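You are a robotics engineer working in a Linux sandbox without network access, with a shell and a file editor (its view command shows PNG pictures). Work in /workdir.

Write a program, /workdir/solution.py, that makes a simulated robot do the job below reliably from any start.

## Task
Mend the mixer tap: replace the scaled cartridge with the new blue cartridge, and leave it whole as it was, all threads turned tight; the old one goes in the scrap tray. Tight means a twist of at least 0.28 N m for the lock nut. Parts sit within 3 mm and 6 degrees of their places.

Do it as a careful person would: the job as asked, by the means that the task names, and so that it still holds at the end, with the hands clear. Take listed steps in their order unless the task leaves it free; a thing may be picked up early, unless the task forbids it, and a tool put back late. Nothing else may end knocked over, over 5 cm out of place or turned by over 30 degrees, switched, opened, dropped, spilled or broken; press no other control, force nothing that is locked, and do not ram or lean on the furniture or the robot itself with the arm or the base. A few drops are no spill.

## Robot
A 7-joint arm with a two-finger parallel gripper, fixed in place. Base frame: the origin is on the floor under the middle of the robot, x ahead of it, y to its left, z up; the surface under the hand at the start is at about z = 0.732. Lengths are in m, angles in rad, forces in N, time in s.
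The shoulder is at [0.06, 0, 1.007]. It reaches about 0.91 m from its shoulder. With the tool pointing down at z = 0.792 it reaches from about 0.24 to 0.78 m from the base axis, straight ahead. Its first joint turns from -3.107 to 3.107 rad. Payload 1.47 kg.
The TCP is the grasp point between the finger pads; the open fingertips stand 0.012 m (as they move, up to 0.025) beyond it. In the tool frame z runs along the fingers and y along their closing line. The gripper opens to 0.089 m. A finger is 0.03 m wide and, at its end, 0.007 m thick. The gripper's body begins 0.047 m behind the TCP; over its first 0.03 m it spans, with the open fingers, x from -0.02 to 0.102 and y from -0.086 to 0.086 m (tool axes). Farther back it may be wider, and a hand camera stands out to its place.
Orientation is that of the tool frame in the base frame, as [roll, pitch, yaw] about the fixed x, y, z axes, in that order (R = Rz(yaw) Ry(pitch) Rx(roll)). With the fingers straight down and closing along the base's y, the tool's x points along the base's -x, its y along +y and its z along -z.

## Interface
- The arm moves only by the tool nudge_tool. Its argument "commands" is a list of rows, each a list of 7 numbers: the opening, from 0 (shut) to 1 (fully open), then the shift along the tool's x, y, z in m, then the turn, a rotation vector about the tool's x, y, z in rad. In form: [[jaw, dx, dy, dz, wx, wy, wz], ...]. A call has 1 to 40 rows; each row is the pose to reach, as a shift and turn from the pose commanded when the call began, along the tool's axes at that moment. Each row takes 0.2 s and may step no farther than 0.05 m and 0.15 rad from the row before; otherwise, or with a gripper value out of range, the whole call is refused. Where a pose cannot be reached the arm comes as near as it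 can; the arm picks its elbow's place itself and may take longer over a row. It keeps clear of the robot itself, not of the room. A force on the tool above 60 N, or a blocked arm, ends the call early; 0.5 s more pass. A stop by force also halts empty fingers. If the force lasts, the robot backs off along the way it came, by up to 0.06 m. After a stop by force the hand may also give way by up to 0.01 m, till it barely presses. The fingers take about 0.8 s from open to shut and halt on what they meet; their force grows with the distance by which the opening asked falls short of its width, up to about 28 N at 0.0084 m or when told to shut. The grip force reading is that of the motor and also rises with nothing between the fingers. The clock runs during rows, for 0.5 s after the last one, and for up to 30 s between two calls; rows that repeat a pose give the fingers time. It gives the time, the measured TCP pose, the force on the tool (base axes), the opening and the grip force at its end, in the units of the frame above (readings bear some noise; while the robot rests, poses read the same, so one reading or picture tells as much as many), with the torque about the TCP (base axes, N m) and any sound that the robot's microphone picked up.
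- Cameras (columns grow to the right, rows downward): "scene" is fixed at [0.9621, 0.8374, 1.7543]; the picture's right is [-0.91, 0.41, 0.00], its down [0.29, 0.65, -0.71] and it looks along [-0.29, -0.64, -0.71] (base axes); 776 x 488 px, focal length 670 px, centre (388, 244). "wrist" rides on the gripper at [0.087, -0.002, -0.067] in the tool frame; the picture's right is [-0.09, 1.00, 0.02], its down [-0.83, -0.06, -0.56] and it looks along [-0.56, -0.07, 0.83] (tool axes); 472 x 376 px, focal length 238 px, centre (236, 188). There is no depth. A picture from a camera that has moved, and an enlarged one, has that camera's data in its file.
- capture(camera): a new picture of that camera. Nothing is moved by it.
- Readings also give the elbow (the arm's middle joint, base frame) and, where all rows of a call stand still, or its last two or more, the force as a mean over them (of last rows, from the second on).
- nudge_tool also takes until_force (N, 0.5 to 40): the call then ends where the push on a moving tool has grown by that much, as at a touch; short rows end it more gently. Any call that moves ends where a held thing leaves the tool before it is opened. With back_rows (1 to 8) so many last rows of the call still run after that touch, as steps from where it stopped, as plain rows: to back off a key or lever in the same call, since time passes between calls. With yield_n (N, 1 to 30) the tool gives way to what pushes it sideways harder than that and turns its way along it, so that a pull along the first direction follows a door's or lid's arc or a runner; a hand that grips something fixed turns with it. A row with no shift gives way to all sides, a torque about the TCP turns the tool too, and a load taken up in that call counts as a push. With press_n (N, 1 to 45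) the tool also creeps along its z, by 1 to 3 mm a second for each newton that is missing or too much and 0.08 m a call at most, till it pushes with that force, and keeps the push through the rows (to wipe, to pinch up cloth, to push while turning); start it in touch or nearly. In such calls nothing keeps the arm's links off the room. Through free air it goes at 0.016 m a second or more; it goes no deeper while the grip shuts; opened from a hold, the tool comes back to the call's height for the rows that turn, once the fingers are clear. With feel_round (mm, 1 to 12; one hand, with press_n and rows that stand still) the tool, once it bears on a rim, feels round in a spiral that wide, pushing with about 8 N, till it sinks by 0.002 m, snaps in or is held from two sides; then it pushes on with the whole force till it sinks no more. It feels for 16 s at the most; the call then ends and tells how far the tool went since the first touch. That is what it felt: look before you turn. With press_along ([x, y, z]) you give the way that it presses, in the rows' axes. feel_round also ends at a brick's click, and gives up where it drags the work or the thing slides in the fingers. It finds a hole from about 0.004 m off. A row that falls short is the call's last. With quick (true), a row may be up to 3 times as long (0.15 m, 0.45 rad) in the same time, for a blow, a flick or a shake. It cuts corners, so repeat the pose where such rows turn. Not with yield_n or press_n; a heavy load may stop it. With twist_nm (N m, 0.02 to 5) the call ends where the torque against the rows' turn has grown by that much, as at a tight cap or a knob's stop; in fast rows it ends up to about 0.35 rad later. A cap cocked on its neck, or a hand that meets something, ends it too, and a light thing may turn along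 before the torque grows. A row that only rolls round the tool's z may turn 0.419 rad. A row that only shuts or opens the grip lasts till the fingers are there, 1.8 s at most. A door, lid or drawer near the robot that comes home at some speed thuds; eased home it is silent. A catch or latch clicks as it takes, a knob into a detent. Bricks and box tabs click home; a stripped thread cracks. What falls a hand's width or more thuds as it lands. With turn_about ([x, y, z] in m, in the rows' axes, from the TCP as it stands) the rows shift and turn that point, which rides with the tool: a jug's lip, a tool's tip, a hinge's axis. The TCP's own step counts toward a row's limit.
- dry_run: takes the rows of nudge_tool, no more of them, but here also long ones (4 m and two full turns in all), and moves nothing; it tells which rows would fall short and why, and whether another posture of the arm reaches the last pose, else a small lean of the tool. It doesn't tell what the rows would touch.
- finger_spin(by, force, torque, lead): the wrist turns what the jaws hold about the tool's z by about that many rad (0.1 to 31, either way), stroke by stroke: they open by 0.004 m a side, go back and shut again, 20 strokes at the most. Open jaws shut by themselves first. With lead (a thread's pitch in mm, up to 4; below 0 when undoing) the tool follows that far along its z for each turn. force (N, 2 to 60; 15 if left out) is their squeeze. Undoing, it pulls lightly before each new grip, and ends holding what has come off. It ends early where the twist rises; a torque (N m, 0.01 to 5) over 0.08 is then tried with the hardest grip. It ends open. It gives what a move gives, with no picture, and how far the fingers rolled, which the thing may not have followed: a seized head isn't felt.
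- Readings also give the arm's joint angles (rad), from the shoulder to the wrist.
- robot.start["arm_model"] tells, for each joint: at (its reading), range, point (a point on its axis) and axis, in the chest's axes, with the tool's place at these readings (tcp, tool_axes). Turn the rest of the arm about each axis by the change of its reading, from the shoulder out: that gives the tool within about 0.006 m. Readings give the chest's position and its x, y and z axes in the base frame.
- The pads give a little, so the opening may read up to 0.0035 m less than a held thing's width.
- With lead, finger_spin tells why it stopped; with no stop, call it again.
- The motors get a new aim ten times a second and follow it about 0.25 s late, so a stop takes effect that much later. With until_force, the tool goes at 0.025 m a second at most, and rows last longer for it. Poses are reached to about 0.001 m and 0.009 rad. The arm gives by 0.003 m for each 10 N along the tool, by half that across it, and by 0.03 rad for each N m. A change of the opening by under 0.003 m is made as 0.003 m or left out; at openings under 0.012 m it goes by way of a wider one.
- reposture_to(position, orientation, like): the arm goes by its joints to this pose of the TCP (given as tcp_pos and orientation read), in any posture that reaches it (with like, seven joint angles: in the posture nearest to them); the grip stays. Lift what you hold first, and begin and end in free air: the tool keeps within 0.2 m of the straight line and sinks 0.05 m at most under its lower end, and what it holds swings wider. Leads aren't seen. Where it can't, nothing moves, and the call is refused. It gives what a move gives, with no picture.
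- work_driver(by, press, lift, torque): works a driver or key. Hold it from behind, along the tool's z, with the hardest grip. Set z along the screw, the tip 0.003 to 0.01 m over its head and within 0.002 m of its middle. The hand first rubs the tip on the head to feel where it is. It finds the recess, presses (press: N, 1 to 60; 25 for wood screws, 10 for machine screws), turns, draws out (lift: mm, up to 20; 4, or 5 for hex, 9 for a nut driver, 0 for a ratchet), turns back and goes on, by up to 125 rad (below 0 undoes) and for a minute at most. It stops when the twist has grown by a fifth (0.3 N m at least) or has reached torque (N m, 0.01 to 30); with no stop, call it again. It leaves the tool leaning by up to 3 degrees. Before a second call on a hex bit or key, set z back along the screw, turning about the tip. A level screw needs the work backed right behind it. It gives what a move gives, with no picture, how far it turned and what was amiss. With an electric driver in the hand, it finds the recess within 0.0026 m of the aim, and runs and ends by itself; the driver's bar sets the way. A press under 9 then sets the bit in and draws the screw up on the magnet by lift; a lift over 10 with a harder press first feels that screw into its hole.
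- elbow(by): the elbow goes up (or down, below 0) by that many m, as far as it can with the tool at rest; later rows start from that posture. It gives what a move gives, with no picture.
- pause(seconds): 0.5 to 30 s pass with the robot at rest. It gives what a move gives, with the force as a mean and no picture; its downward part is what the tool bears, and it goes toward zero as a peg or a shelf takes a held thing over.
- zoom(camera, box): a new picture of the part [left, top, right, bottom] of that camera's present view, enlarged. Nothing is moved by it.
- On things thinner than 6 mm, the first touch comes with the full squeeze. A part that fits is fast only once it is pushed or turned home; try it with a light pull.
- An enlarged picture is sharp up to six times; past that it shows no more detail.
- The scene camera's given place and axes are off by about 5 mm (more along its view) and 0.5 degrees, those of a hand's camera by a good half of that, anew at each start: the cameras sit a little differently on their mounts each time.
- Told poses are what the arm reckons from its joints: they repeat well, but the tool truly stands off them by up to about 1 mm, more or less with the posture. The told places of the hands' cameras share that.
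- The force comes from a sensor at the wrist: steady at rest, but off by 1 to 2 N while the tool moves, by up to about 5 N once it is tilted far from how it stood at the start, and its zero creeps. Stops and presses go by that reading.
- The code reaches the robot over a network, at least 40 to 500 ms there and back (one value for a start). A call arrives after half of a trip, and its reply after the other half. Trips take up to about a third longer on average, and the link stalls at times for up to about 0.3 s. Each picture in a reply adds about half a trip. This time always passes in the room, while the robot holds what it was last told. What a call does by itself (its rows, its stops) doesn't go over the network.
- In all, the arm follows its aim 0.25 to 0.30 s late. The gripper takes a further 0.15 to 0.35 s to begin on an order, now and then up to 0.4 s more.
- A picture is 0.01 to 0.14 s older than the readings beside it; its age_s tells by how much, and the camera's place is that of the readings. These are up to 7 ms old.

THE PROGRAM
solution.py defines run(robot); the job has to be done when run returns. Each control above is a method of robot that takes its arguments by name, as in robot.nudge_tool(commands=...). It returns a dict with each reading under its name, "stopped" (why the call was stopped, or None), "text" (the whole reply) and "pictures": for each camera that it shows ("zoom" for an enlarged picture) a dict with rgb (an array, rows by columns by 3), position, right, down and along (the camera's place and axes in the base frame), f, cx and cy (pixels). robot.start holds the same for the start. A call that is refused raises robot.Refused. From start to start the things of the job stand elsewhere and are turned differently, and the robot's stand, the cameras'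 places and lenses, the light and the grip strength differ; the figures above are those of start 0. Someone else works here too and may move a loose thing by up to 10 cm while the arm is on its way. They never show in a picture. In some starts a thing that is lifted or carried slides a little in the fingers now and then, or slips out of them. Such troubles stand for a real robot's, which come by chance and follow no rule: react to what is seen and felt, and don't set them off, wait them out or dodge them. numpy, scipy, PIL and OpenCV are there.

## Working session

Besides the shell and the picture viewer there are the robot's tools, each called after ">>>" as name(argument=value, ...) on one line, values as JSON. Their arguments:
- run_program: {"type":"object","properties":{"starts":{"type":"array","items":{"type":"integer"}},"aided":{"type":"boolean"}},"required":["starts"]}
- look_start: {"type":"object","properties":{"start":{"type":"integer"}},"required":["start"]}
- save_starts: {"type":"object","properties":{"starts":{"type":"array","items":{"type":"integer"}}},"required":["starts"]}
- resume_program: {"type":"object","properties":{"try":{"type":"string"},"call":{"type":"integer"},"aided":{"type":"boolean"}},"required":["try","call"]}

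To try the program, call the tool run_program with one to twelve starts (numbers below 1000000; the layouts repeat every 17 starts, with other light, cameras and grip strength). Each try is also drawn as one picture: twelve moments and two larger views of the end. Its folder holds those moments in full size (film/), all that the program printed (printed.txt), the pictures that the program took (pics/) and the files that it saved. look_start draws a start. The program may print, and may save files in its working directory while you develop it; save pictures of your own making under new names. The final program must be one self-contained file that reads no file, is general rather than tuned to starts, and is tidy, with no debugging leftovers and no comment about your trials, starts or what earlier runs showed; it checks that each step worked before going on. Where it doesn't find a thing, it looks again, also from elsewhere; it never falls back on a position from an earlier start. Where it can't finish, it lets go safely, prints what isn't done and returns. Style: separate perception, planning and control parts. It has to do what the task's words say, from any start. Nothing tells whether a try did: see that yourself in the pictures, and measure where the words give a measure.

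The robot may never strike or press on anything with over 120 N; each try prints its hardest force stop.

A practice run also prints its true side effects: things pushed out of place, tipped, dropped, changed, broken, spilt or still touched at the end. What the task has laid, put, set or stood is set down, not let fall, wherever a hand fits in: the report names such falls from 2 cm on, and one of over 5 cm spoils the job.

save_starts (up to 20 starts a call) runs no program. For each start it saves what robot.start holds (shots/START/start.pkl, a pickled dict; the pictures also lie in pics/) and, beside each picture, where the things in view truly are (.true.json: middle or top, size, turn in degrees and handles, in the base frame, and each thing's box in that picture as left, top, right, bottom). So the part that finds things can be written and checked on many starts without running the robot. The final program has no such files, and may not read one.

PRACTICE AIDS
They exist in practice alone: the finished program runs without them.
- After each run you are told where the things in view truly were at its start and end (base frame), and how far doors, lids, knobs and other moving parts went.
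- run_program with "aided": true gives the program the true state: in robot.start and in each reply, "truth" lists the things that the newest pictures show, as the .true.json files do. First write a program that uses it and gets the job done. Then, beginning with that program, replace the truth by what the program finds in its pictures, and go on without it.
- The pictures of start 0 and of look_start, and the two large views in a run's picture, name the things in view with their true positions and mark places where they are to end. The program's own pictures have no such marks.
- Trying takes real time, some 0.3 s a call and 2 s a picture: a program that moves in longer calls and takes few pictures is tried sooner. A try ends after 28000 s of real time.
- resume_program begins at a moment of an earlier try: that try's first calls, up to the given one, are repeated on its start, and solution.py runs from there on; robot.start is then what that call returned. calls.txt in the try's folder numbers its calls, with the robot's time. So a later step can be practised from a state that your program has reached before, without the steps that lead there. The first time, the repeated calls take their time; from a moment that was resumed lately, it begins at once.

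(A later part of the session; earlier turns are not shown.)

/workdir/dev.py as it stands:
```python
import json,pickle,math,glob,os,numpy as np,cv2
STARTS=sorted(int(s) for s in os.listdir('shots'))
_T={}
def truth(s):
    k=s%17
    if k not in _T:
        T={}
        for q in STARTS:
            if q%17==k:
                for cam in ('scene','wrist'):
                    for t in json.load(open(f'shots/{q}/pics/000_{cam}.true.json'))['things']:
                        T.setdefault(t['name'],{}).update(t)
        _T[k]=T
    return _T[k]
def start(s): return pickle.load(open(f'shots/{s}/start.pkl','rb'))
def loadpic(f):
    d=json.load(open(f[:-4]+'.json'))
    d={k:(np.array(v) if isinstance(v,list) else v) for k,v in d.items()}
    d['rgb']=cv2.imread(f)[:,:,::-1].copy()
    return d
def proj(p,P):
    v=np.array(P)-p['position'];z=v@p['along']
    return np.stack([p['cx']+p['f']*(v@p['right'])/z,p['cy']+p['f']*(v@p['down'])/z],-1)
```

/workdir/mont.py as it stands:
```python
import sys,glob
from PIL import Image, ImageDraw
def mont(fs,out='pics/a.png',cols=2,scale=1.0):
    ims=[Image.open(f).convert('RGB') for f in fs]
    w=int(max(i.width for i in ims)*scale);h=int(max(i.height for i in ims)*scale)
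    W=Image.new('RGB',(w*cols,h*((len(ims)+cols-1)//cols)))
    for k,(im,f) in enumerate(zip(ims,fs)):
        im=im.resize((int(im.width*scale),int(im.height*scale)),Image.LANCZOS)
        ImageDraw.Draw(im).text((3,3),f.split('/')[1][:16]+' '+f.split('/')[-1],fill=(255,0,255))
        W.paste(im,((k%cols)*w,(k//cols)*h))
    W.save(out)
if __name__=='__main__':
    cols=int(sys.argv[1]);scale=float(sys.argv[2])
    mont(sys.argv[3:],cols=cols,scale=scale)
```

View /workdir/pics/a.png

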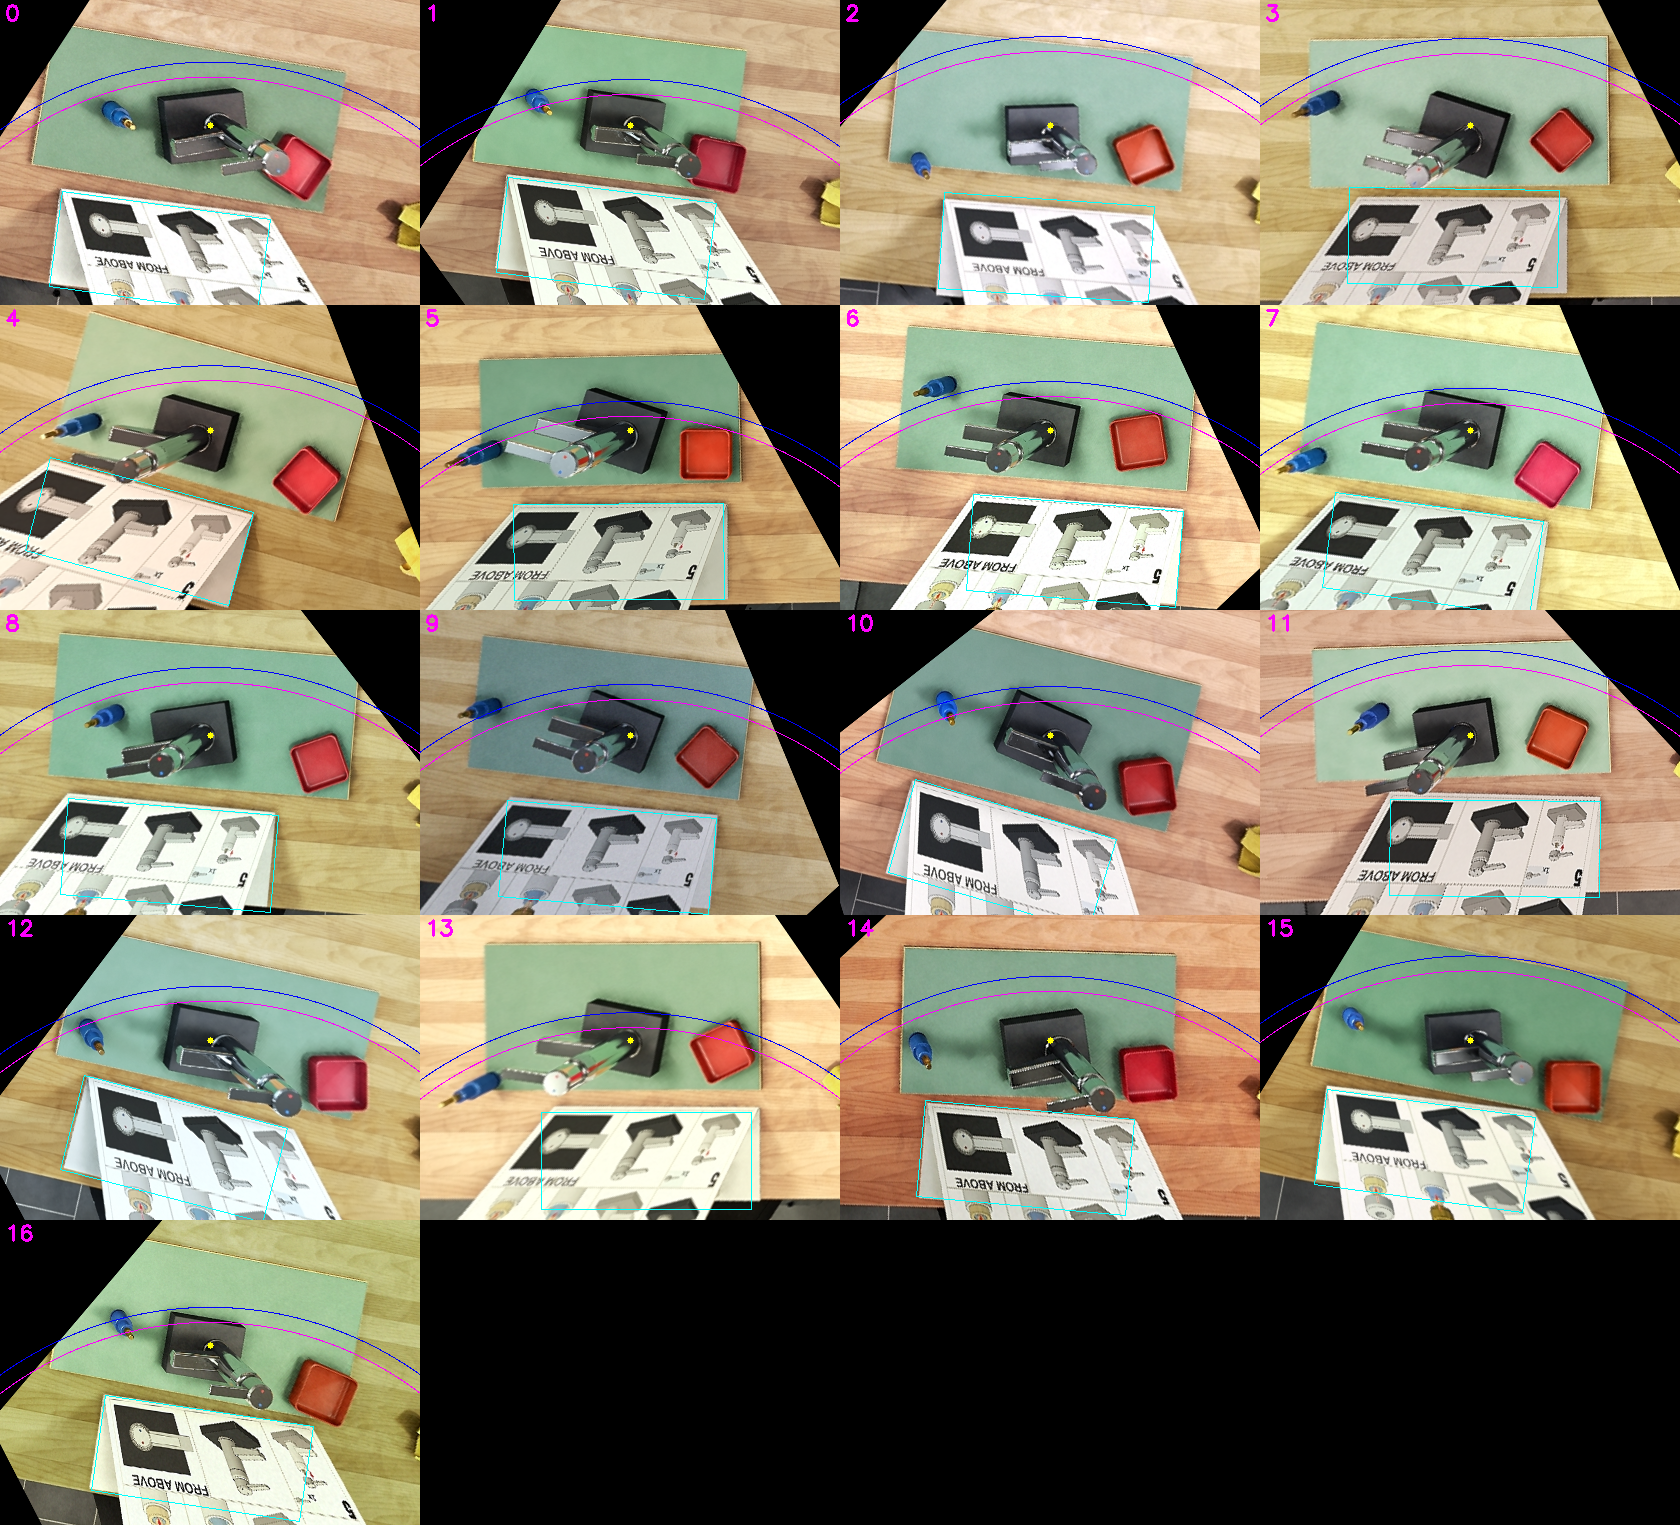

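```bash
cd /workdir && mkdir -p src && cat > src/a_base.py <<'E'
"""Replace the cartridge of a mixer tap and put the tap together again.

Parts of the program: geometry, perception, planning, control, and the job.
"""
import math
from dataclasses import dataclass

import cv2
import numpy as np
from scipy import ndimage, optimize
from scipy.spatial.transform import Rotation

# ----------------------------------------------------------------------------
# Geometry
# ----------------------------------------------------------------------------

UP = np.array([0.0, 0.0, 1.0])
SHOULDER = np.array([0.06, 0.0, 1.007])
FULL_OPENING = 0.089
ROUGH_TABLE_Z = 0.732


class Failure(Exception):
    """A step of the job could not be done."""


def unit(v):
    return v / np.linalg.norm(v, axis=-1, keepdims=True)


def wrap(angle, period=2 * math.pi):
    return (angle + period / 2) % period - period / 2


def heading(angle):
    return np.array([math.cos(angle), math.sin(angle), 0.0])


def turn(rotvec):
    return Rotation.from_rotvec(rotvec).as_matrix()


def turn_between(first, second):
    """Rotation vector (base axes) that takes one orientation to the other."""
    return Rotation.from_matrix(second @ first.T).as_rotvec()


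def at_height(point, z):
    return np.array([point[0], point[1], z])


def azimuth(point):
    return math.atan2(point[1] - SHOULDER[1], point[0] - SHOULDER[0])


def radius(point):
    return math.hypot(point[0] - SHOULDER[0], point[1] - SHOULDER[1])


def polar(r, angle, z):
    return at_height(SHOULDER + r * heading(angle), z)


def tool_axes(yaw, lean=0.0):
    """Tool pointing down with its x towards yaw; lean tips the fingers that way."""
    c, s = math.cos(yaw), math.sin(yaw)
    return np.array([[c, s, 0], [s, -c, 0], [0, 0, -1.0]]) @ turn([0, lean, 0])


def finger_length(opening):
    """How far the fingertips stand beyond the TCP."""
    return math.sqrt(0.055 ** 2 - ((opening - 0.017) / 2) ** 2) - 0.0297


class View:
    """A picture with its camera; a hand picture also keeps the tool's pose."""

    def __init__(self, picture, tool=None):
        self.rgb = np.asarray(picture["rgb"])
        self.f = float(picture["f"])
        self.centre = np.array([picture["cx"], picture["cy"]], float) - 0.5
        self.told_position = np.array(picture["position"], float)
        axes = np.array([picture[k] for k in ("right", "down", "along")], float).T
        self.told_axes = Rotation.from_matrix(axes).as_matrix()
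        self.tool = tool
        self.position, self.axes = self.told_position, self.told_axes

    def correct(self, mount_error):
        """Apply a shift and a turn (tool axes) of the hand camera on its bracket."""
        if self.tool is not None:
            axes = self.tool[1]
            self.position = self.told_position + axes @ mount_error[:3]
            self.axes = turn(axes @ mount_error[3:]) @ self.told_axes
        return self

    def depth(self, points):
        return (points - self.position) @ self.axes[:, 2]

    def project(self, points):
        local = (points - self.position) @ self.axes
        return self.centre + self.f * local[..., :2] / np.maximum(local[..., 2:], 1e-3)

    def on_level(self, pixels, z):
        """The points at height z that these pixels show."""
        flat = (np.asarray(pixels, float) - self.centre) / self.f
        rays = np.concatenate([flat, np.ones_like(flat[..., :1])], -1) @ self.axes.T
        return self.position + rays * (z - self.position[2]) / np.minimum(rays[..., 2:], -1e-3)

    def holds(self, pixels, margin=1):
        rows, cols = self.rgb.shape[:2]
        u, v = pixels[..., 0], pixels[..., 1]
        return (u >= margin) & (v >= margin) & (u < cols - 1 - margin) & (v < rows - 1 - margin)


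def sample(image, pixels):
    """Bilinear samples of an image at an array of (column, row) places."""
    grid = np.asarray(pixels, np.float32).reshape(-1, 2)
    width = 1024
    padded = np.zeros((-(-len(grid) // width) * width, 2), np.float32)
    padded[:len(grid)] = grid
    values = cv2.remap(image, padded.reshape(-1, width, 2), None, cv2.INTER_LINEAR,
                       borderMode=cv2.BORDER_REPLICATE)
    values = values.reshape((-1,) + image.shape[2:])[:len(grid)]
    return values.reshape(np.shape(pixels)[:-1] + image.shape[2:])


def blur(image, sigma):
    return cv2.GaussianBlur(np.asarray(image, np.float32), (0, 0), sigma)

E
cat > t2.py <<'E'
exec(open('src/a_base.py').read())
from dev import *
def log_chroma(rgb):
    l=np.log(np.asarray(rgb,np.float32)+8)
    return np.stack([l[...,1]-l[...,0], l[...,1]-l[...,2]],-1)
def find_board(view):
    cell=0.01
    xs=np.arange(-1.1,1.1,cell)
    best=(-9,)
    for ang in np.radians(np.arange(0,180,7.5)):
        a,b=heading(ang),heading(ang+math.pi/2)
        P=at_height(SHOULDER,ROUGH_TABLE_Z)+xs[None,:,None]*a+xs[:,None,None]*b
        px=view.project(P)
        seen=(view.holds(px)&(view.depth(P)>0.1)).astype(np.float32)
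        rgb=sample(blur(view.rgb,1.5),px)
        g=np.clip(log_chroma(rgb)[...,0],-0.3,0.25)
        lit=seen*(rgb.max(-1)>70)
        box=lambda im,w,h: cv2.boxFilter(im.astype(np.float32),-1,(w,h),normalize=False,borderType=cv2.BORDER_CONSTANT)
        gi,ni=box(g*lit,53,27),box(lit,53,27)
        go,no=box(g*lit,69,41)-box(g*lit,59,31),box(lit,69,41)-box(lit,59,31)
        score=(gi/(ni+1)-go/(no+1))*np.minimum(ni/(53*27)/.7,1)*np.minimum(no/500,1)
        r=np.hypot(xs[None,:],xs[:,None])
        score[(r<0.35)|(r>0.9)]=-9
        k=np.unravel_index(np.argmax(score),score.shape)
        if score[k]>best[0]: best=(score[k],P[k],ang)
    return best
import time
for s in STARTS:
    v=View(start(s)['pictures']['scene']); T=truth(s)
    t=time.time();sc,c,ang=find_board(v)
    d=c-np.array(T['cover dome']['centre']); az=azimuth(c)
    print(s,round(float(sc),2),np.round([d@heading(az),d@heading(az+math.pi/2)],3),round(math.degrees(wrap(ang-az-math.pi/2,math.pi))),round(time.time()-t,2),end=' | ')
E
python3 t2.py
```

```text
0 0.3 [0.022 0.034] -12 0.21 | 1 0.33 [0.054 0.065] -14 0.19 | 2 0.22 [0.04  0.021] -4 0.19 | 3 0.19 [0.025 0.028] -1 0.18 | 4 0.2 [0.026 0.007] -20 0.19 | 5 0.31 [0.041 0.056] 1 0.21 | 6 0.28 [0.048 0.013] -2 0.21 | 7 0.21 [0.044 0.051] -8 0.22 | 8 0.28 [0.048 0.062] -14 0.21 | 9 0.27 [0.045 0.055] -14 0.2 | 10 0.36 [0.021 0.026] -15 0.19 | 11 0.26 [0.051 0.024] 1 0.2 | 12 0.26 [ 0.031 -0.018] -15 0.21 | 13 0.22 [0.057 0.029] 2 0.21 | 14 0.42 [0.039 0.023] -1 0.2 | 15 0.33 [ 0.036 -0.009] -9 0.21 | 16 0.18 [0.067 0.075] -12 0.21 | 17 0.29 [0.012 0.036] -12 0.21 | 18 0.31 [0.057 0.053] -5 0.22 | 19 0.32 [0.048 0.002] -2 0.21 | 20 0.3 [0.055 0.028] -1 0.21 | 21 0.3 [ 0.042 -0.008] -18 0.23 | 22 0.3 [0.04  0.046] 2 0.2 | 23 0.29 [ 0.028 -0.006] 0 0.22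 | 24 0.19 [0.054 0.05 ] -8 0.21 | 25 0.29 [0.037 0.026] -10 0.21 | 26 0.32 [0.039 0.067] -15 0.21 | 27 0.21 [0.053 0.077] -20 0.2 | 28 0.28 [0.052 0.042] -1 0.2 | 29 0.22 [0.034 0.021] -19 0.2 | 30 0.35 [0.048 0.057] 0 0.2 | 31 0.29 [0.049 0.032] -2 0.2 | 32 0.3 [ 0.026 -0.007] -9 0.2 | 33 0.19 [0.06  0.002] -6 0.2 | 34 0.23 [0.005 0.048] -14 0.21 | 40 0.19 [0.039 0.022] -3 0.2 | 57 0.26 [0.048 0.003] -1 0.21 | 101 0.3 [0.041 0.013] -7 0.21 | 102 0.27 [0.019 0.025] -11 0.22 | 103 0.21 [0.044 0.035] -3 0.19 | 105 0.29 [0.046 0.037] -2 0.2 | 106 0.26 [0.026 0.007] -20 0.19 | 107 0.35 [0.012 0.065] 0 0.2 | 108 0.23 [0.038 0.003] -1 0.2 | 109 0.27 [0.017 0.006] -4 0.21 | 110 0.23 [0.013 0.01 ] -9 0.2 | 111 0.22 [0.039 0.067] -15 0.21 | 112 0.27 [0.028 0.014] -14 0.21 | 113 0.35 [0.031 0.014] 2 0.2 | 114 0.27 [ 0.024 -0.006] -16 0.2 | 115 0.37 [0.057 0.038] 2 0.2 | 116 0.24 [0.029 0.033] -2 0.21 | 117 0.21 [0.057 0.063] -16 0.22 | 118 0.27 [0.06  0.002] -6 0.21 | 119 0.28 [0.012 0.036] -12 0.22 | 120 0.3 [0.043 0.028] -10 0.22 | 
```

```bash
cd /workdir && python3 - <<'E'
from dev import *
st=start(0); print({k:v for k,v in st['pictures']['wrist'].items() if k!='rgb'}); print(st.keys()); print(st['arm_model'])
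E
cat > src/d_arm.py <<'E'
# ----------------------------------------------------------------------------
# Control: the arm, the gripper and the cameras
# ----------------------------------------------------------------------------


class Arm:
    """Absolute moves on top of nudge_tool, whose rows count from the last aim."""

    def __init__(self, robot):
        self.robot = robot
        self.reply = robot.start
        self.jaw = 1.0
        self.aim, self.aim_axes = self.position, self.axes
        self.doubt = np.ones(2)
        self.force_zero, self.torque_zero = np.zeros(3), np.zeros(3)

    @property
    def position(self):
        return np.array(self.reply["tcp_pos"], float)

    @property
    def axes(self):
        return Rotation.from_euler("xyz", self.reply["orientation"]).as_matrix()

    @property
    def yaw(self):
        """The aimed yaw, counted on through full turns as the wrist joint is."""
        by_joint = azimuth(self.aim) - self.reply["joint angles"][6]
        y = self.aim_axes[:, 1]
        return by_joint + wrap(math.atan2(y[0], -y[1]) - by_joint)

    @property
    def opening(self):
        return float(self.reply["grip_width"])

    @property
    def force(self):
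        return np.array(self.reply["contact_force"], float) - self.force_zero

    @property
    def torque(self):
        return np.array(self.reply["wrist_torque"], float) - self.torque_zero

    def tare(self):
        self.force_zero = np.array(self.reply["contact_force"], float)
        self.torque_zero = np.array(self.reply["wrist_torque"], float)

    def run(self, poses, **stops):
        """One call through these poses; says whether it was stopped early."""
        rows = [[self.jaw, *(self.aim_axes.T @ (p - self.aim)),
                 *Rotation.from_matrix(self.aim_axes.T @ axes).as_rotvec()] for p, axes in poses]
        self.reply = self.robot.nudge_tool(commands=np.array(rows).tolist(), **stops)
        cut_short = bool(self.reply["stopped"]) or "out of reach" in self.reply["text"]
        if cut_short:
            self.aim, self.aim_axes, self.doubt = self.position, self.axes, np.ones(2) * 4
        else:
            self.doubt += [20 * np.linalg.norm(poses[-1][0] - self.aim) ** 2 + 0.02, 0.02]
            self.aim, self.aim_axes = poses[-1]
            if np.linalg.norm(self.force) < 2.0 and np.linalg.norm(self.torque) < 0.2:
                self.blend_in_reading()
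        return cut_short

    def blend_in_reading(self):
        """Unloaded, the reading scatters round the aim: use it to correct the aim."""
        gain = self.doubt / (self.doubt + 1)
        self.aim = self.aim + gain[0] * (self.position - self.aim)
        self.aim_axes = turn(gain[1] * turn_between(self.aim_axes, self.axes)) @ self.aim_axes
        self.doubt *= 1 - gain

    def follow(self, waypoints, step=0.035, turn_step=0.13, **stops):
        """Go through (position, axes) waypoints; says whether it was stopped early."""
        poses, here, axes = [], self.aim, self.aim_axes
        for goal, goal_axes in waypoints:
            swing = turn_between(axes, goal_axes)
            count = max(1, math.ceil(max(np.linalg.norm(goal - here) / step,
                                         np.linalg.norm(swing) / turn_step)))
            poses += [(here + (goal - here) * k / count, turn(swing * k / count) @ axes)
                      for k in range(1, count + 1)]
            here, axes = goal, goal_axes
        while poses:
            count = 1
            while (count < min(len(poses), 40)
                   and np.linalg.norm(turn_between(self.aim_axes, poses[count][1])) < 2.9):
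                count += 1
            if self.run(poses[:count], **stops):
                return True
            poses = poses[count:]
        return False

    def move(self, position=None, axes=None, **options):
        position = self.aim if position is None else np.asarray(position, float)
        return self.follow([(position, self.aim_axes if axes is None else axes)], **options)

    def sweep(self, position, yaw, lean=0.0, **options):
        """Move round the shoulder, turning the wrist the way that its joint allows."""
        start = np.array([radius(self.aim), azimuth(self.aim), self.aim[2], self.yaw,
                          math.asin(np.clip(self.aim_axes[2, 0], -1, 1))])
        end = np.array([radius(position), start[1] + wrap(azimuth(position) - start[1]),
                        position[2], yaw, lean])
        count = 1 + int(max(abs(end[1] - start[1]) / 0.15, abs(end[3] - start[3]) / 0.5))
        stages = np.linspace(start, end, count + 1)[1:]
        return self.follow([(polar(*s[:3]), tool_axes(*s[3:])) for s in stages], **options)

    def set_opening(self, opening):
        self.jaw = float(np.clip(opening / FULL_OPENING, 0, 1))
        self.run([(self.aim, self.aim_axes)] * 2)

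    def raise_elbow(self):
        try:
            self.reply = self.robot.elbow(by=0.3)
        except self.robot.Refused:
            pass


class Eyes:
    """Takes pictures, and knows how the hand camera sits on the tool."""

    def __init__(self, robot, arm):
        self.robot, self.arm = robot, arm
        self.wrist = View(robot.start["pictures"]["wrist"])
        self.scene = View(robot.start["pictures"]["scene"])
        self.mount_position = arm.axes.T @ (self.wrist.position - arm.position)
        self.mount_axes = arm.axes.T @ self.wrist.axes
        self.mount_error = np.zeros(6)

    def hand_view(self, picture):
        told = View(picture)
        axes = told.axes @ self.mount_axes.T
        tool = (told.position - axes @ self.mount_position, axes)
        return View(picture, tool).correct(self.mount_error)

    def look(self):
        return self.hand_view(self.robot.capture(camera="wrist")["pictures"]["wrist"])

    def look_at(self, point, reach):
        """An enlarged hand picture of all that lies within reach of a point."""
        self.wrist.position = self.arm.position + self.arm.axes @ self.mount_position
        self.wrist.axes = self.arm.axes @ self.mount_axes
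        box = zoom_box(self.wrist, point, reach)
        return self.hand_view(self.robot.zoom(camera="wrist", box=box)["pictures"]["zoom"])

    def overlook(self):
        return View(self.robot.capture(camera="scene")["pictures"]["scene"])

    def overlook_at(self, point, reach):
        box = zoom_box(self.scene, point, reach)
        return View(self.robot.zoom(camera="scene", box=box)["pictures"]["zoom"])


def zoom_box(view, point, reach):
    """A box of the picture's own proportions round a point, kept inside the picture."""
    size = np.array(view.rgb.shape[1::-1], float)
    share = np.clip(2 * view.f * reach / max(view.depth(point), 0.03) / size[1], 1 / 6, 1)
    corner = np.clip(view.project(point) - share * size / 2, 0, (1 - share) * size)
    return [int(round(v)) for v in (*corner, *(corner + share * size))]

E
cat > src/b_dots.py <<'E'
def log_chroma(rgb):
    level = np.log(np.asarray(rgb, np.float32) + 8)
    return np.stack([level[..., 1] - level[..., 0], level[..., 1] - level[..., 2]], -1)


def find_board(view):
    """The middle of the green board: the patch of its size that is greener than its border."""
    steps = np.arange(-1.1, 1.1, 0.01)
    distance = np.hypot(steps[None, :], steps[:, None])
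    smooth = blur(view.rgb, 1.5)
    best_score, best = 0.08, None

    def total(image, size):
        return cv2.boxFilter(image, -1, size, normalize=False, borderType=cv2.BORDER_CONSTANT)

    for angle in np.radians(np.arange(0, 180, 7.5)):
        points = (at_height(SHOULDER, ROUGH_TABLE_Z) + steps[None, :, None] * heading(angle)
                  + steps[:, None, None] * heading(angle + math.pi / 2))
        pixels = view.project(points)
        rgb = sample(smooth, pixels)
        lit = (view.holds(pixels) & (rgb.max(-1) > 70)).astype(np.float32)
        green = np.clip(log_chroma(rgb)[..., 0], -0.3, 0.25) * lit
        inside, inside_count = total(green, (53, 27)), total(lit, (53, 27))
        border = total(green, (69, 41)) - total(green, (59, 31))
        border_count = total(lit, (69, 41)) - total(lit, (59, 31))
        score = ((inside / (inside_count + 1) - border / (border_count + 1))
                 * np.minimum(inside_count / 1000, 1) * np.minimum(border_count / 500, 1))
        score[(distance < 0.35) | (distance > 0.9)] = 0
        peak = np.unravel_index(np.argmax(score), score.shape)
        if score[peak] > best_score:
            best_score, best = score[peak], points[peak]
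    return best


def colour_spots(tint, size):
    """Small spots (pixel radius: size) that stand out of a tint image on all sides."""
    smooth = blur(tint, 0.3 * size + 0.3)
    ring = np.zeros((2 * round(2.0 * size) + 3,) * 2, np.uint8)
    cv2.circle(ring, (len(ring) // 2,) * 2, round(2.0 * size) + 1, 1)
    standout = smooth - cv2.dilate(smooth, ring)
    peaks = (standout >= ndimage.maximum_filter(standout, 2 * round(size) + 1)) & (standout > 8)
    rows, cols = np.nonzero(peaks)
    spots, fine, half = [], blur(tint, 0.7), len(ring) // 2
    for k in np.argsort(-standout[rows, cols])[:12]:
        v, u = rows[k], cols[k]
        if not (half <= v < len(tint) - half and half <= u < tint.shape[1] - half):
            continue
        patch = fine[v - half:v + half + 1, u - half:u + half + 1]
        ground = np.median(patch[ring > 0])
        cover = np.clip(((patch - ground) / (smooth[v, u] - ground) - 0.3) / 0.3, 0, 1)
        labels = ndimage.label(cover > 0)[0]
        cover = cover * (labels == labels[half, half])
        if 0.5 * size ** 2 < cover.sum() < 9 * size ** 2:
            dv, du = ndimage.center_of_mass(cover)
            spots.append((np.array([u + du - half, v + dv - half]), standout[v, u]))
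    return spots


def find_dots(view, near, reach, scale=None):
    """Pixels of the red and the blue dot on the lever's hub, sought near a point."""
    rgb = view.rgb.astype(np.float32)
    size = max(1.5, DOT_RADIUS * (scale or 0.95) * view.f / max(view.depth(near), 0.03))
    reds = colour_spots(rgb[..., 0] - (rgb[..., 1] + rgb[..., 2]) / 2, size)
    blues = colour_spots(rgb[..., 2] - (rgb[..., 0] + rgb[..., 1]) / 2, size)
    best_score, best = 0, None
    for red, red_strength in reds:
        for blue, blue_strength in blues:
            ends = view.on_level([red, blue], near[2])
            gap = np.linalg.norm(ends[0] - ends[1]) / (DOT_GAP * (scale or 0.95))
            score = red_strength * blue_strength
            if (abs(gap - 1) < 0.25 and np.linalg.norm(ends.mean(0) - near) < reach
                    and score > best_score):
                best_score, best = score, np.array([red, blue])
    return best

E
cat > t3.py <<'E'
exec(open('src/a_base.py').read())
DOT_RADIUS=0.002; DOT_GAP=0.026
exec(open('src/b_dots.py').read())
from dev import *
for f,P in (('runs/004_start0/pics/039_wrist.png',[.646,.092,.912]),('runs/004_start0/pics/040_zoom.png',[.646,.092,.912]),('runs/005_start0/pics/049_wrist.png',[.646,.092,.912]),('runs/006_start0/pics/015_zoom.png',[.72,-.11,.768]),('runs/010_start0/pics/120_wrist.png',[.72,-.11,.768])):
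    v=View(loadpic(f)); d=find_dots(v,np.array(P),.1)
    print(f,None if d is None else (np.round(v.on_level(d,P[2]),4).tolist(),np.linalg.norm(np.diff(v.on_level(d,P[2]),axis=0))))
E
python3 t3.py
```

```text
{'position': array([0.2562, 0.1139, 1.2371]), 'right': array([ 0.0896,  0.9957, -0.0222]), 'down': array([ 0.8268, -0.062 ,  0.5591]), 'along': array([ 0.5553, -0.0684, -0.8288]), 'f': 237.9, 'cx': 236.0, 'cy': 188.0, 'age_s': 0.029}
dict_keys(['stopped', 'text', 't', 'tcp_pos', 'orientation', 'contact_force', 'wrist_torque', 'grip_width', 'gripper_force', 'joint angles', 'elbow', 'chest position', 'chest axes', 'pictures', 'arm_model'])
{'at': [1.13987, -0.60563, -0.45274, 1.92108, -0.25604, 1.77029, -2.43439], 'range': [[-3.05433, 3.05433], [-2.02458, 2.05949], [-3.05433, 3.05433], [-0.05236, 3.15905], [-3.05433, 3.05433], [-1.65806, 3.10669], [-3.05433, 3.05433]], 'point': [[0.06, 0.0, 0.0], [0.06, 0.0, 0.0], [-0.0097, -0.1516, 0.2409], [0.0274, -0.1259, 0.2678], [0.284, 0.0676, 0.4093], [0.284, 0.0676, 0.4093], [0.3418, 0.117, 0.3123]], 'axis': [[0.0, 0.0, 1.0], [-0.9085, 0.4178, 0.0], [-0.2378, -0.5173, 0.8221], [-0.6668, 0.7024, 0.249], [0.745, 0.6368, 0.1987], [-0.6499, 0.7601, 0.0009], [-0.0002, 0.001, -1.0]], 'slides': [False, False, False, False, False, False, False], 'tcp': [0.3417, 0.1172, 0.1625], 'tool_axes': [[-1.0, -0.0002, 0.0002], [-0.0002, 1.0, 0.001], [-0.0002, 0.001, -1.0]]}
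runs/004_start0/pics/039_wrist.png ([[0.6557, 0.0968, 0.912], [0.6323, 0.0903, 0.912]], np.float64(0.024290646115479406))
runs/004_start0/pics/040_zoom.png ([[0.6557, 0.0968, 0.912], [0.6322, 0.0904, 0.912]], np.float64(0.024339971904866402))
runs/005_start0/pics/049_wrist.png None
runs/006_start0/pics/015_zoom.png ([[0.7292, -0.1056, 0.768], [0.7057, -0.112, 0.768]], np.float64(0.02441695665932749))
runs/010_start0/pics/120_wrist.png ([[0.7291, -0.1046, 0.768], [0.705, -0.1111, 0.768]], np.float64(0.024920112550138405))
```

```bash
cd /workdir && cat > src/x_collect.py <<'E'
DOT_RADIUS=0.0018; DOT_GAP=0.0243
import pickle
def fit_lever(sightings, guess, top=None):
    def dots(x):
        across = heading(x[3] - math.pi / 2) * x[4] / 2
        return np.array([x[:3] + across, x[:3] - across])
    def residuals(x):
        out = [x[5:8] / 0.004, x[8:] / 0.006, [] if top is None else [(x[2] - top) / 0.00005]]
        for view, pixels in sightings:
            view.correct(x[5:])
            out.append(((view.project(dots(x)) - pixels) * view.depth(x[:3]) / view.f / 0.0002).ravel())
        return np.concatenate(out)
    r = optimize.least_squares(residuals, guess, x_scale=0.001, loss='soft_l1')
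    return r.x, r.fun
def run(robot):
    arm=Arm(robot); eyes=Eyes(robot,arm); rec={'survey':[], 'sight':[], 'err':[]}
    c=find_board(eyes.scene); az=azimuth(c)
    arm.move(at_height(arm.aim,max(arm.aim[2],1.07)))
    arm.sweep(polar(0.52,az-0.5,1.07),az-0.5); arm.raise_elbow(); rec['survey'].append(eyes.look())
    arm.sweep(polar(0.52,az+0.5,1.07),az+0.5); rec['survey'].append(eyes.look())
    arm.sweep(polar(min(radius(c)-.03,0.6),az,1.07),az); rec['survey'].append(eyes.look())
    print(arm.reply['joint angles'],arm.reply['elbow'])
    near=at_height(c-0.035*heading(az),0.9)
    v=eyes.look_at(near,0.1); d=find_dots(v,near,0.13)
    sights=[(v,d)]
    ends=v.on_level(d,near[2]); a=ends[0]-ends[1]
    x=np.r_[ends.mean(0),math.atan2(a[1],a[0])+math.pi/2,0.023,np.zeros(6)]
    az=azimuth(x)
    for k,(rho,dz,back,lean) in enumerate([(-1.5,.09,0,0),(-1.5,.035,0,0),(0,.035,0,0),(1.5,.035,0,0),(2.8,.035,0,0),(2.8,.07,0.03,0),(1.5,.07,.06,0),(1.5,.045,0,.35),(1.5,.045,0,-.35)]):
        tgt=x[:3]+dz*UP-back*heading(az+rho)
        if k==0: tgt[2]=0.99
        arm.sweep(tgt,az+rho,lean)
        rec['err'].append(np.r_[arm.position-tgt,turn_between(tool_axes(az+rho,lean),arm.axes)])
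        v=eyes.look_at(x[:3],0.035); d=find_dots(v,x[:3],0.04)
        if d is None: print('no dots',k); continue
        sights.append((v,d))
        if lean==0: x,f=fit_lever(sights,x); eyes.mount_error=x[5:]
    h=az+wrap(x[3]-az)
    arm.sweep(x[:3]+.045*UP,h); arm.set_opening(0); arm.tare()
    arm.move(x[:3]+.034*UP); 
    arm.move(x[:3]+.01*UP,step=0.002,until_force=3)
    top=arm.position[2]-finger_length(arm.opening); print('touch',arm.reply['stopped'],arm.force,arm.opening)
    arm.move(arm.aim+.02*UP)
    T={t['name']:t for t in robot.start['truth']}
    T.update({t['name']:t for t in robot.capture(camera='scene')['truth']})
    np.set_printoptions(precision=2,suppress=True,linewidth=200)
    for name,s,tp in (('vert',sights[:-2],None),('touch',sights[:-2],top),('tilt',sights,None)):
        y,f=fit_lever(s,x,tp)
        print(name,'err',1000*(y[:3]-np.r_[T['cover dome']['centre'][:2],T['tap lever']['foot_top_z'][1]]),'yaw',round(math.degrees(wrap(y[3]-math.radians(T['tap lever']['yaw']+270))),1),'gap/len',round(y[4]/T['tap lever']['size'][1],4),'mount',y[5:]*1000,'rms',round(float(np.sqrt(np.mean(f[7:]**2))*.2),3))
    rec['sight']=[(v.__dict__,d) for v,d in sights]; rec['survey']=[v.__dict__ for v in rec['survey']]; rec['top']=top; rec['T']=T; rec['x']=fit_lever(sights[:-2],x,top)[0]
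    pickle.dump(rec,open('rec.pkl','wb'))
E
cat src/a_base.py src/b_dots.py src/d_arm.py src/x_collect.py > solution.py
```

```text
(no output)
```

>>> run_program(starts=[0,1,2,4,9,13], aided=true)

```text
start 0: the program ran to its end; ended at 59 s after 34 calls; force stops 0; side effects: none; picture: runs/022_start0/film.png
truly, at the start (base frame, m): blue cartridge middle [0.641, 0.292, 0.785], turned -80.0 degrees; cover dome middle [0.646, 0.092, 0.873], turned -165.0 degrees; tap lever middle [0.637, 0.126, 0.899], turned -165.0 degrees; scrap tray top [0.588, -0.082, 0.746], turned 64.0 degrees; mixer tap leaflet middle [0.377, 0.151, 0.865], turned 91.0 degrees
truly, at the end (base frame, m): blue cartridge middle [0.641, 0.292, 0.785], turned -80.0 degrees; cover dome middle [0.646, 0.092, 0.873], turned -165.0 degrees; tap lever middle [0.637, 0.126, 0.899], turned -165.0 degrees; scrap tray top [0.588, -0.082, 0.746], turned 64.0 degrees; mixer tap middle [0.638, 0.124, 0.802], turned -165.0 degrees; green work board middle [0.647, 0.132, 0.737], turned 89.0 degrees; scrap tray middle [0.588, -0.082, 0.752], turned 64.0 degrees; mixer tap leaflet middle [0.377, 0.151, 0.865], turned 91.0 degrees
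[0.579, 0.449, -0.527, 1.206, 0.218, 1.546, -0.129] [0.2151, 0.07, 1.2508]
touch stopped in row 7: the force on the tool changed by as much as was asked; the commanded pose now lies on the row's line, as far along as the tool got [-0.4 -0.1  0.4] 0.0
vert err [ 0.46 -0.62 -2.4 ] yaw 0.2 gap/len 0.2145 mount [-0.62  2.29 -0.84  2.13  0.02 -0.23] rms 0.113
touch err [ 0.46 -0.62 -1.94] yaw 0.2 gap/len 0.2145 mount [-0.62  2.29 -1.29  2.12  0.   -0.23] rms 0.111
tilt err [ 0.45 -0.61 -1.14] yaw 0.1 gap/len 0.2145 mount [-0.59  2.32 -2.14  2.3  -0.12 -0.14] rms 0.104

start 1: the program ran to its end; ended at 48 s after 33 calls; force stops 0; side effects: none; picture: runs/022_start1/film.png
truly, at the start (base frame, m): blue cartridge middle [0.234, 0.689, 0.78], turned -26.0 degrees; cover dome middle [0.372, 0.545, 0.861], turned -129.0 degrees; tap lever middle [0.346, 0.565, 0.885], turned -129.0 degrees; scrap tray top [0.476, 0.398, 0.745], turned 138.0 degrees; mixer tap leaflet middle [0.219, 0.372, 0.863], turned 143.0 degrees
truly, at the end (base frame, m): blue cartridge middle [0.234, 0.689, 0.78], turned -26.0 degrees; cover dome middle [0.372, 0.545, 0.861], turned -129.0 degrees; tap lever middle [0.346, 0.565, 0.885], turned -129.0 degrees; scrap tray top [0.476, 0.398, 0.745], turned 138.0 degrees; mixer tap middle [0.348, 0.564, 0.796], turned -129.0 degrees; green work board middle [0.359, 0.593, 0.736], turned 143.0 degrees; mixer tap leaflet middle [0.219, 0.372, 0.863], turned 143.0 degrees; scrap tray middle [0.476, 0.398, 0.752], turned 138.0 degrees
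[1.182, 0.485, -0.044, 1.093, 0.023, 1.569, -0.012] [0.1319, 0.1691, 1.2419]
touch stopped in row 7: the force on the tool changed by as much as was asked; the commanded pose now lies on the row's line, as far along as the tool got [ 0.2 -0.1  1.1] 0.0
vert err [-0.37  0.11 -3.32] yaw 0.0 gap/len 0.2145 mount [1.65 1.04 0.05 3.32 3.16 0.61] rms 0.074
touch err [-0.37  0.11 -2.44] yaw 0.0 gap/len 0.2145 mount [ 1.66  1.04 -0.83  3.32  3.11  0.58] rms 0.073
tilt err [-0.39  0.11 -2.24] yaw 0.1 gap/len 0.2146 mount [ 1.74  1.01 -1.07  3.48  2.65  0.05] rms 0.075

start 2: the program ran to its end; ended at 55 s after 33 calls; force stops 0; side effects: none; picture: runs/022_start2/film.png
truly, at the start (base frame, m): blue cartridge middle [0.541, 0.276, 0.776], turned -42.0 degrees; cover dome middle [0.602, 0.016, 0.855], turned -177.0 degrees; tap lever middle [0.601, 0.047, 0.878], turned -177.0 degrees; scrap tray top [0.565, -0.167, 0.742], turned 24.0 degrees; face cloth middle [0.46, -0.498, 0.746], its own corners [[0.403, -0.496, 0.731], [0.435, -0.395, 0.746], [0.49, -0.379, 0.756], [0.394, -0.61, 0.731]], 29% lying open; scrap tray middle [0.565, -0.167, 0.749], turned 24.0 degrees; mixer tap leaflet middle [0.353, 0.017, 0.86], turned 86.0 degrees
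truly, at the end (base frame, m): blue cartridge middle [0.541, 0.276, 0.776], turned -42.0 degrees; cover dome middle [0.602, 0.016, 0.855], turned -177.0 degrees; tap lever middle [0.601, 0.047, 0.878], turned -177.0 degrees; scrap tray top [0.565, -0.167, 0.742], turned 24.0 degrees; mixer tap middle [0.601, 0.045, 0.792], turned -177.0 degrees; green work board middle [0.645, 0.031, 0.733], turned 85.0 degrees; scrap tray middle [0.565, -0.167, 0.749], turned 24.0 degrees; mixer tap leaflet middle [0.353, 0.017, 0.86], turned 86.0 degrees
[0.038, 0.267, 0.037, 1.408, -0.005, 1.471, 0.003] [0.1881, 0.007, 1.276]
touch stopped in row 7: the force on the tool changed by as much as was asked; the commanded pose now lies on the row's line, as far along as the tool got [-0.4 -0.1  0.9] 0.0
vert err [ 0.19 -0.32 -1.69] yaw -0.0 gap/len 0.2137 mount [ 2.94 -1.61  0.08 -1.06 -0.64 -7.61] rms 0.11
touch err [ 0.2  -0.32 -2.04] yaw -0.0 gap/len 0.2137 mount [ 2.94 -1.61  0.43 -1.06 -0.62 -7.6 ] rms 0.109
tilt err [ 0.19 -0.3  -1.76] yaw -0.1 gap/len 0.2137 mount [ 2.96 -1.52  0.1  -0.86 -0.62 -6.91] rms 0.107

start 4: the program ran to its end; ended at 51 s after 33 calls; force stops 0; side effects: none; picture: runs/022_start4/film.png
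truly, at the start (base frame, m): blue cartridge middle [0.291, 0.612, 0.785], turned 106.0 degrees; cover dome middle [0.446, 0.447, 0.864], turned -147.0 degrees; tap lever middle [0.429, 0.473, 0.887], turned -147.0 degrees; scrap tray top [0.545, 0.249, 0.751], turned -84.0 degrees; mixer tap leaflet middle [0.206, 0.385, 0.87], turned 124.0 degrees
truly, at the end (base frame, m): blue cartridge middle [0.291, 0.612, 0.785], turned 106.0 degrees; cover dome middle [0.446, 0.447, 0.864], turned -147.0 degrees; tap lever middle [0.429, 0.473, 0.887], turned -147.0 degrees; scrap tray top [0.545, 0.249, 0.751], turned -84.0 degrees; mixer tap middle [0.43, 0.472, 0.8], turned -147.0 degrees; green work board middle [0.472, 0.467, 0.742], turned 124.0 degrees; mixer tap leaflet middle [0.206, 0.385, 0.87], turned 124.0 degrees; scrap tray middle [0.545, 0.249, 0.757], turned -84.0 degrees
[1.019, 0.422, -0.211, 1.196, 0.089, 1.536, -0.047] [0.1569, 0.1361, 1.253]
touch stopped in row 6: the force on the tool changed by as much as was asked; the commanded pose now lies on the row's line, as far along as the tool got [0.1 0.  0.8] 0.0
vert err [ 0.44 -0.35 -2.9 ] yaw 0.2 gap/len 0.2155 mount [ 3.47 -0.72  0.04 -6.15  3.62  0.45] rms 0.076
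touch err [ 0.44 -0.35 -2.54] yaw 0.2 gap/len 0.2155 mount [ 3.47 -0.72 -0.32 -6.14  3.61  0.44] rms 0.075
tilt err [ 0.41 -0.33 -2.18] yaw 0.2 gap/len 0.2157 mount [ 3.56 -0.63 -0.83 -5.71  3.4   0.64] rms 0.085

start 9: the program ran to its end; ended at 47 s after 33 calls; force stops 0; side effects: none; picture: runs/022_start9/film.png
truly, at the start (base frame, m): blue cartridge middle [0.237, 0.704, 0.782], turned 172.0 degrees; cover dome middle [0.424, 0.499, 0.864], turned -148.0 degrees; tap lever middle [0.406, 0.527, 0.889], turned -148.0 degrees; scrap tray top [0.527, 0.37, 0.746], turned 100.0 degrees; mixer tap leaflet middle [0.243, 0.327, 0.865], turned 139.0 degrees; mixer tap middle [0.407, 0.525, 0.798], turned -148.0 degrees; scrap tray middle [0.527, 0.37, 0.752], turned 100.0 degrees; green work board middle [0.41, 0.546, 0.737], turned 137.0 degrees
truly, at the end (base frame, m): blue cartridge middle [0.237, 0.704, 0.782], turned 172.0 degrees; cover dome middle [0.424, 0.499, 0.864], turned -148.0 degrees; tap lever middle [0.406, 0.527, 0.889], turned -148.0 degrees; scrap tray top [0.527, 0.37, 0.746], turned 100.0 degrees; mixer tap middle [0.407, 0.525, 0.798], turned -148.0 degrees; green work board middle [0.41, 0.546, 0.737], turned 137.0 degrees; scrap tray middle [0.527, 0.37, 0.752], turned 100.0 degrees; mixer tap leaflet middle [0.243, 0.327, 0.865], turned 139.0 degrees
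[0.93, 0.483, 0.152, 1.1, -0.063, 1.564, 0.033] [0.162, 0.1509, 1.242]
touch stopped in row 10: the force on the tool changed by as much as was asked; the commanded pose now lies on the row's line, as far along as the tool got [-0.5 -0.4  0.7] 0.0
vert err [-0.05  0.19  2.82] yaw 0.4 gap/len 0.215 mount [-4.14  1.82 -0.27 -6.89 -3.67 -2.99] rms 0.181
touch err [-0.04  0.2  -1.94] yaw 0.4 gap/len 0.215 mount [-4.14  1.8   4.45 -7.03 -3.57 -2.93] rms 0.179
tilt err [-0.16  0.22 -0.54] yaw 0.5 gap/len 0.2159 mount [-3.66  1.82  2.67 -5.48 -5.69 -5.15] rms 0.211

start 13: the program ran to its end; ended at 57 s after 33 calls; force stops 0; side effects: none; picture: runs/022_start13/film.png
truly, at the start (base frame, m): blue cartridge middle [0.145, 0.644, 0.771], turned -44.0 degrees; cover dome middle [0.44, 0.545, 0.857], turned -137.0 degrees; tap lever middle [0.417, 0.57, 0.883], turned -137.0 degrees; scrap tray top [0.576, 0.423, 0.733], turned -99.0 degrees; mixer tap leaflet middle [0.328, 0.328, 0.853], turned 145.0 degrees
truly, at the end (base frame, m): blue cartridge middle [0.145, 0.644, 0.771], turned -44.0 degrees; cover dome middle [0.44, 0.545, 0.857], turned -137.0 degrees; tap lever middle [0.417, 0.57, 0.883], turned -137.0 degrees; scrap tray top [0.576, 0.423, 0.733], turned -99.0 degrees; mixer tap middle [0.418, 0.568, 0.788], turned -137.0 degrees; green work board middle [0.435, 0.597, 0.725], turned 145.0 degrees; mixer tap leaflet middle [0.328, 0.328, 0.853], turned 145.0 degrees; scrap tray middle [0.576, 0.423, 0.74], turned -99.0 degrees
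[1.197, 0.494, -0.297, 1.101, 0.14, 1.567, -0.079] [0.141, 0.165, 1.2408]
touch stopped in row 7: the force on the tool changed by as much as was asked; the commanded pose now lies on the row's line, as far along as the tool got [-0.3 -0.3  1.3] 0.0
vert err [ 0.5  -0.51 -2.52] yaw 0.6 gap/len 0.2152 mount [ 0.96  0.62 -1.26 -6.07 -2.19 -0.21] rms 0.107
touch err [ 0.5  -0.51 -2.64] yaw 0.6 gap/len 0.2152 mount [ 0.96  0.62 -1.14 -6.07 -2.18 -0.21] rms 0.106
tilt err [ 0.53 -0.48 -2.1 ] yaw 0.6 gap/len 0.2151 mount [ 0.84  0.68 -1.72 -6.   -1.4   0.89] rms 0.108
```

```bash
cd /workdir && ls runs/022_start0 runs/022_start0/pics | tr '\n' ' ' && python3 mont.py 6 0.6 $(for s in 0 1 2 4 9 13; do ls runs/022_start$s/pics/*wrist.png | tail -3; done) && python3 - <<'E'
import pickle,numpy as np
np.set_printoptions(precision=1,suppress=True,linewidth=200)
for s in (0,1,13):
    r=pickle.load(open(f'/workdir/runs/022_start{s}/rec.pkl','rb')); print(np.array(r['err']).T*1000)
E
```

```text
runs/022_start0: calls.txt film film.png pics printed.txt rec.pkl solution.py  runs/022_start0/pics: 000_scene.json 000_scene.png 000_wrist.json 000_wrist.png 006_wrist.json 006_wrist.png 009_wrist.json 009_wrist.png 011_wrist.json 011_wrist.png 012_zoom.json 012_zoom.png 015_zoom.json 015_zoom.png 017_zoom.json 017_zoom.png 020_zoom.json 020_zoom.png 022_zoom.json 022_zoom.png 025_zoom.json 025_zoom.png 027_zoom.json 027_zoom.png 030_zoom.json 030_zoom.png 032_zoom.json 032_zoom.png 035_zoom.json 035_zoom.png 042_scene.json 042_scene.png [[ 0.3  0.4  0.1  0.1 -0.4  0.3 -0.   0.   0.5]
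 [-0.3 -0.5 -0.1  0.   0.2  0.2  0.7 -0.5 -0.4]
 [-0.2 -0.3 -0.2  0.  -0.7 -0.6 -0.   0.3  0.2]
 [ 3.   3.1  2.2  0.1 -3.9  1.5  1.1 -3.   1. ]
 [ 0.3  0.1 -3.7 -1.6 -1.3  4.8 -1.5  0.1  0.5]
 [-6.  -2.   4.   0.   3.   2.  -2.  -5.8 -2.1]]
[[ 0.3  0.5 -0.1  0.3  0.5 -0.5  0.5  0.1 -0. ]
 [ 0.1 -0.3 -0.9  0.6  0.2  0.4 -0.2  0.3 -0.3]
 [-0.9  0.7 -0.4  0.1 -0.7  0.2  0.1  0.8 -0.5]
 [ 0.3  3.2 -0.8  3.  -2.7 -4.  -0.5 -4.5  1.8]
 [ 2.1  2.9 -1.4 -2.  -2.4 -0.8  0.3 -0.6  0. ]
 [-1.4  1.6  3.6  4.6  2.8  0.8 -2.4 -0.1  3.2]]
[[ 0.6 -0.4  0.4 -0.3  0.2 -0.7  0.2  0.4  0. ]
 [-0.2 -0.1  0.2 -0.   0.2  0.4 -0.1 -0.6  0.6]
 [-0.6  0.4 -0.3  0.1 -0.1  1.4 -0.5  0.8  0.1]
 [-1.4  3.4 -2.9  1.7 -0.3  4.7  0.  -0.2  4.5]
 [ 0.8  2.6 -2.4  1.2  1.  -0.3  2.6 -1.1  0.2]
 [ 2.6 -1.4 -0.4  2.6 -1.3 -1.2  0.6  2.4 -1.2]]
```

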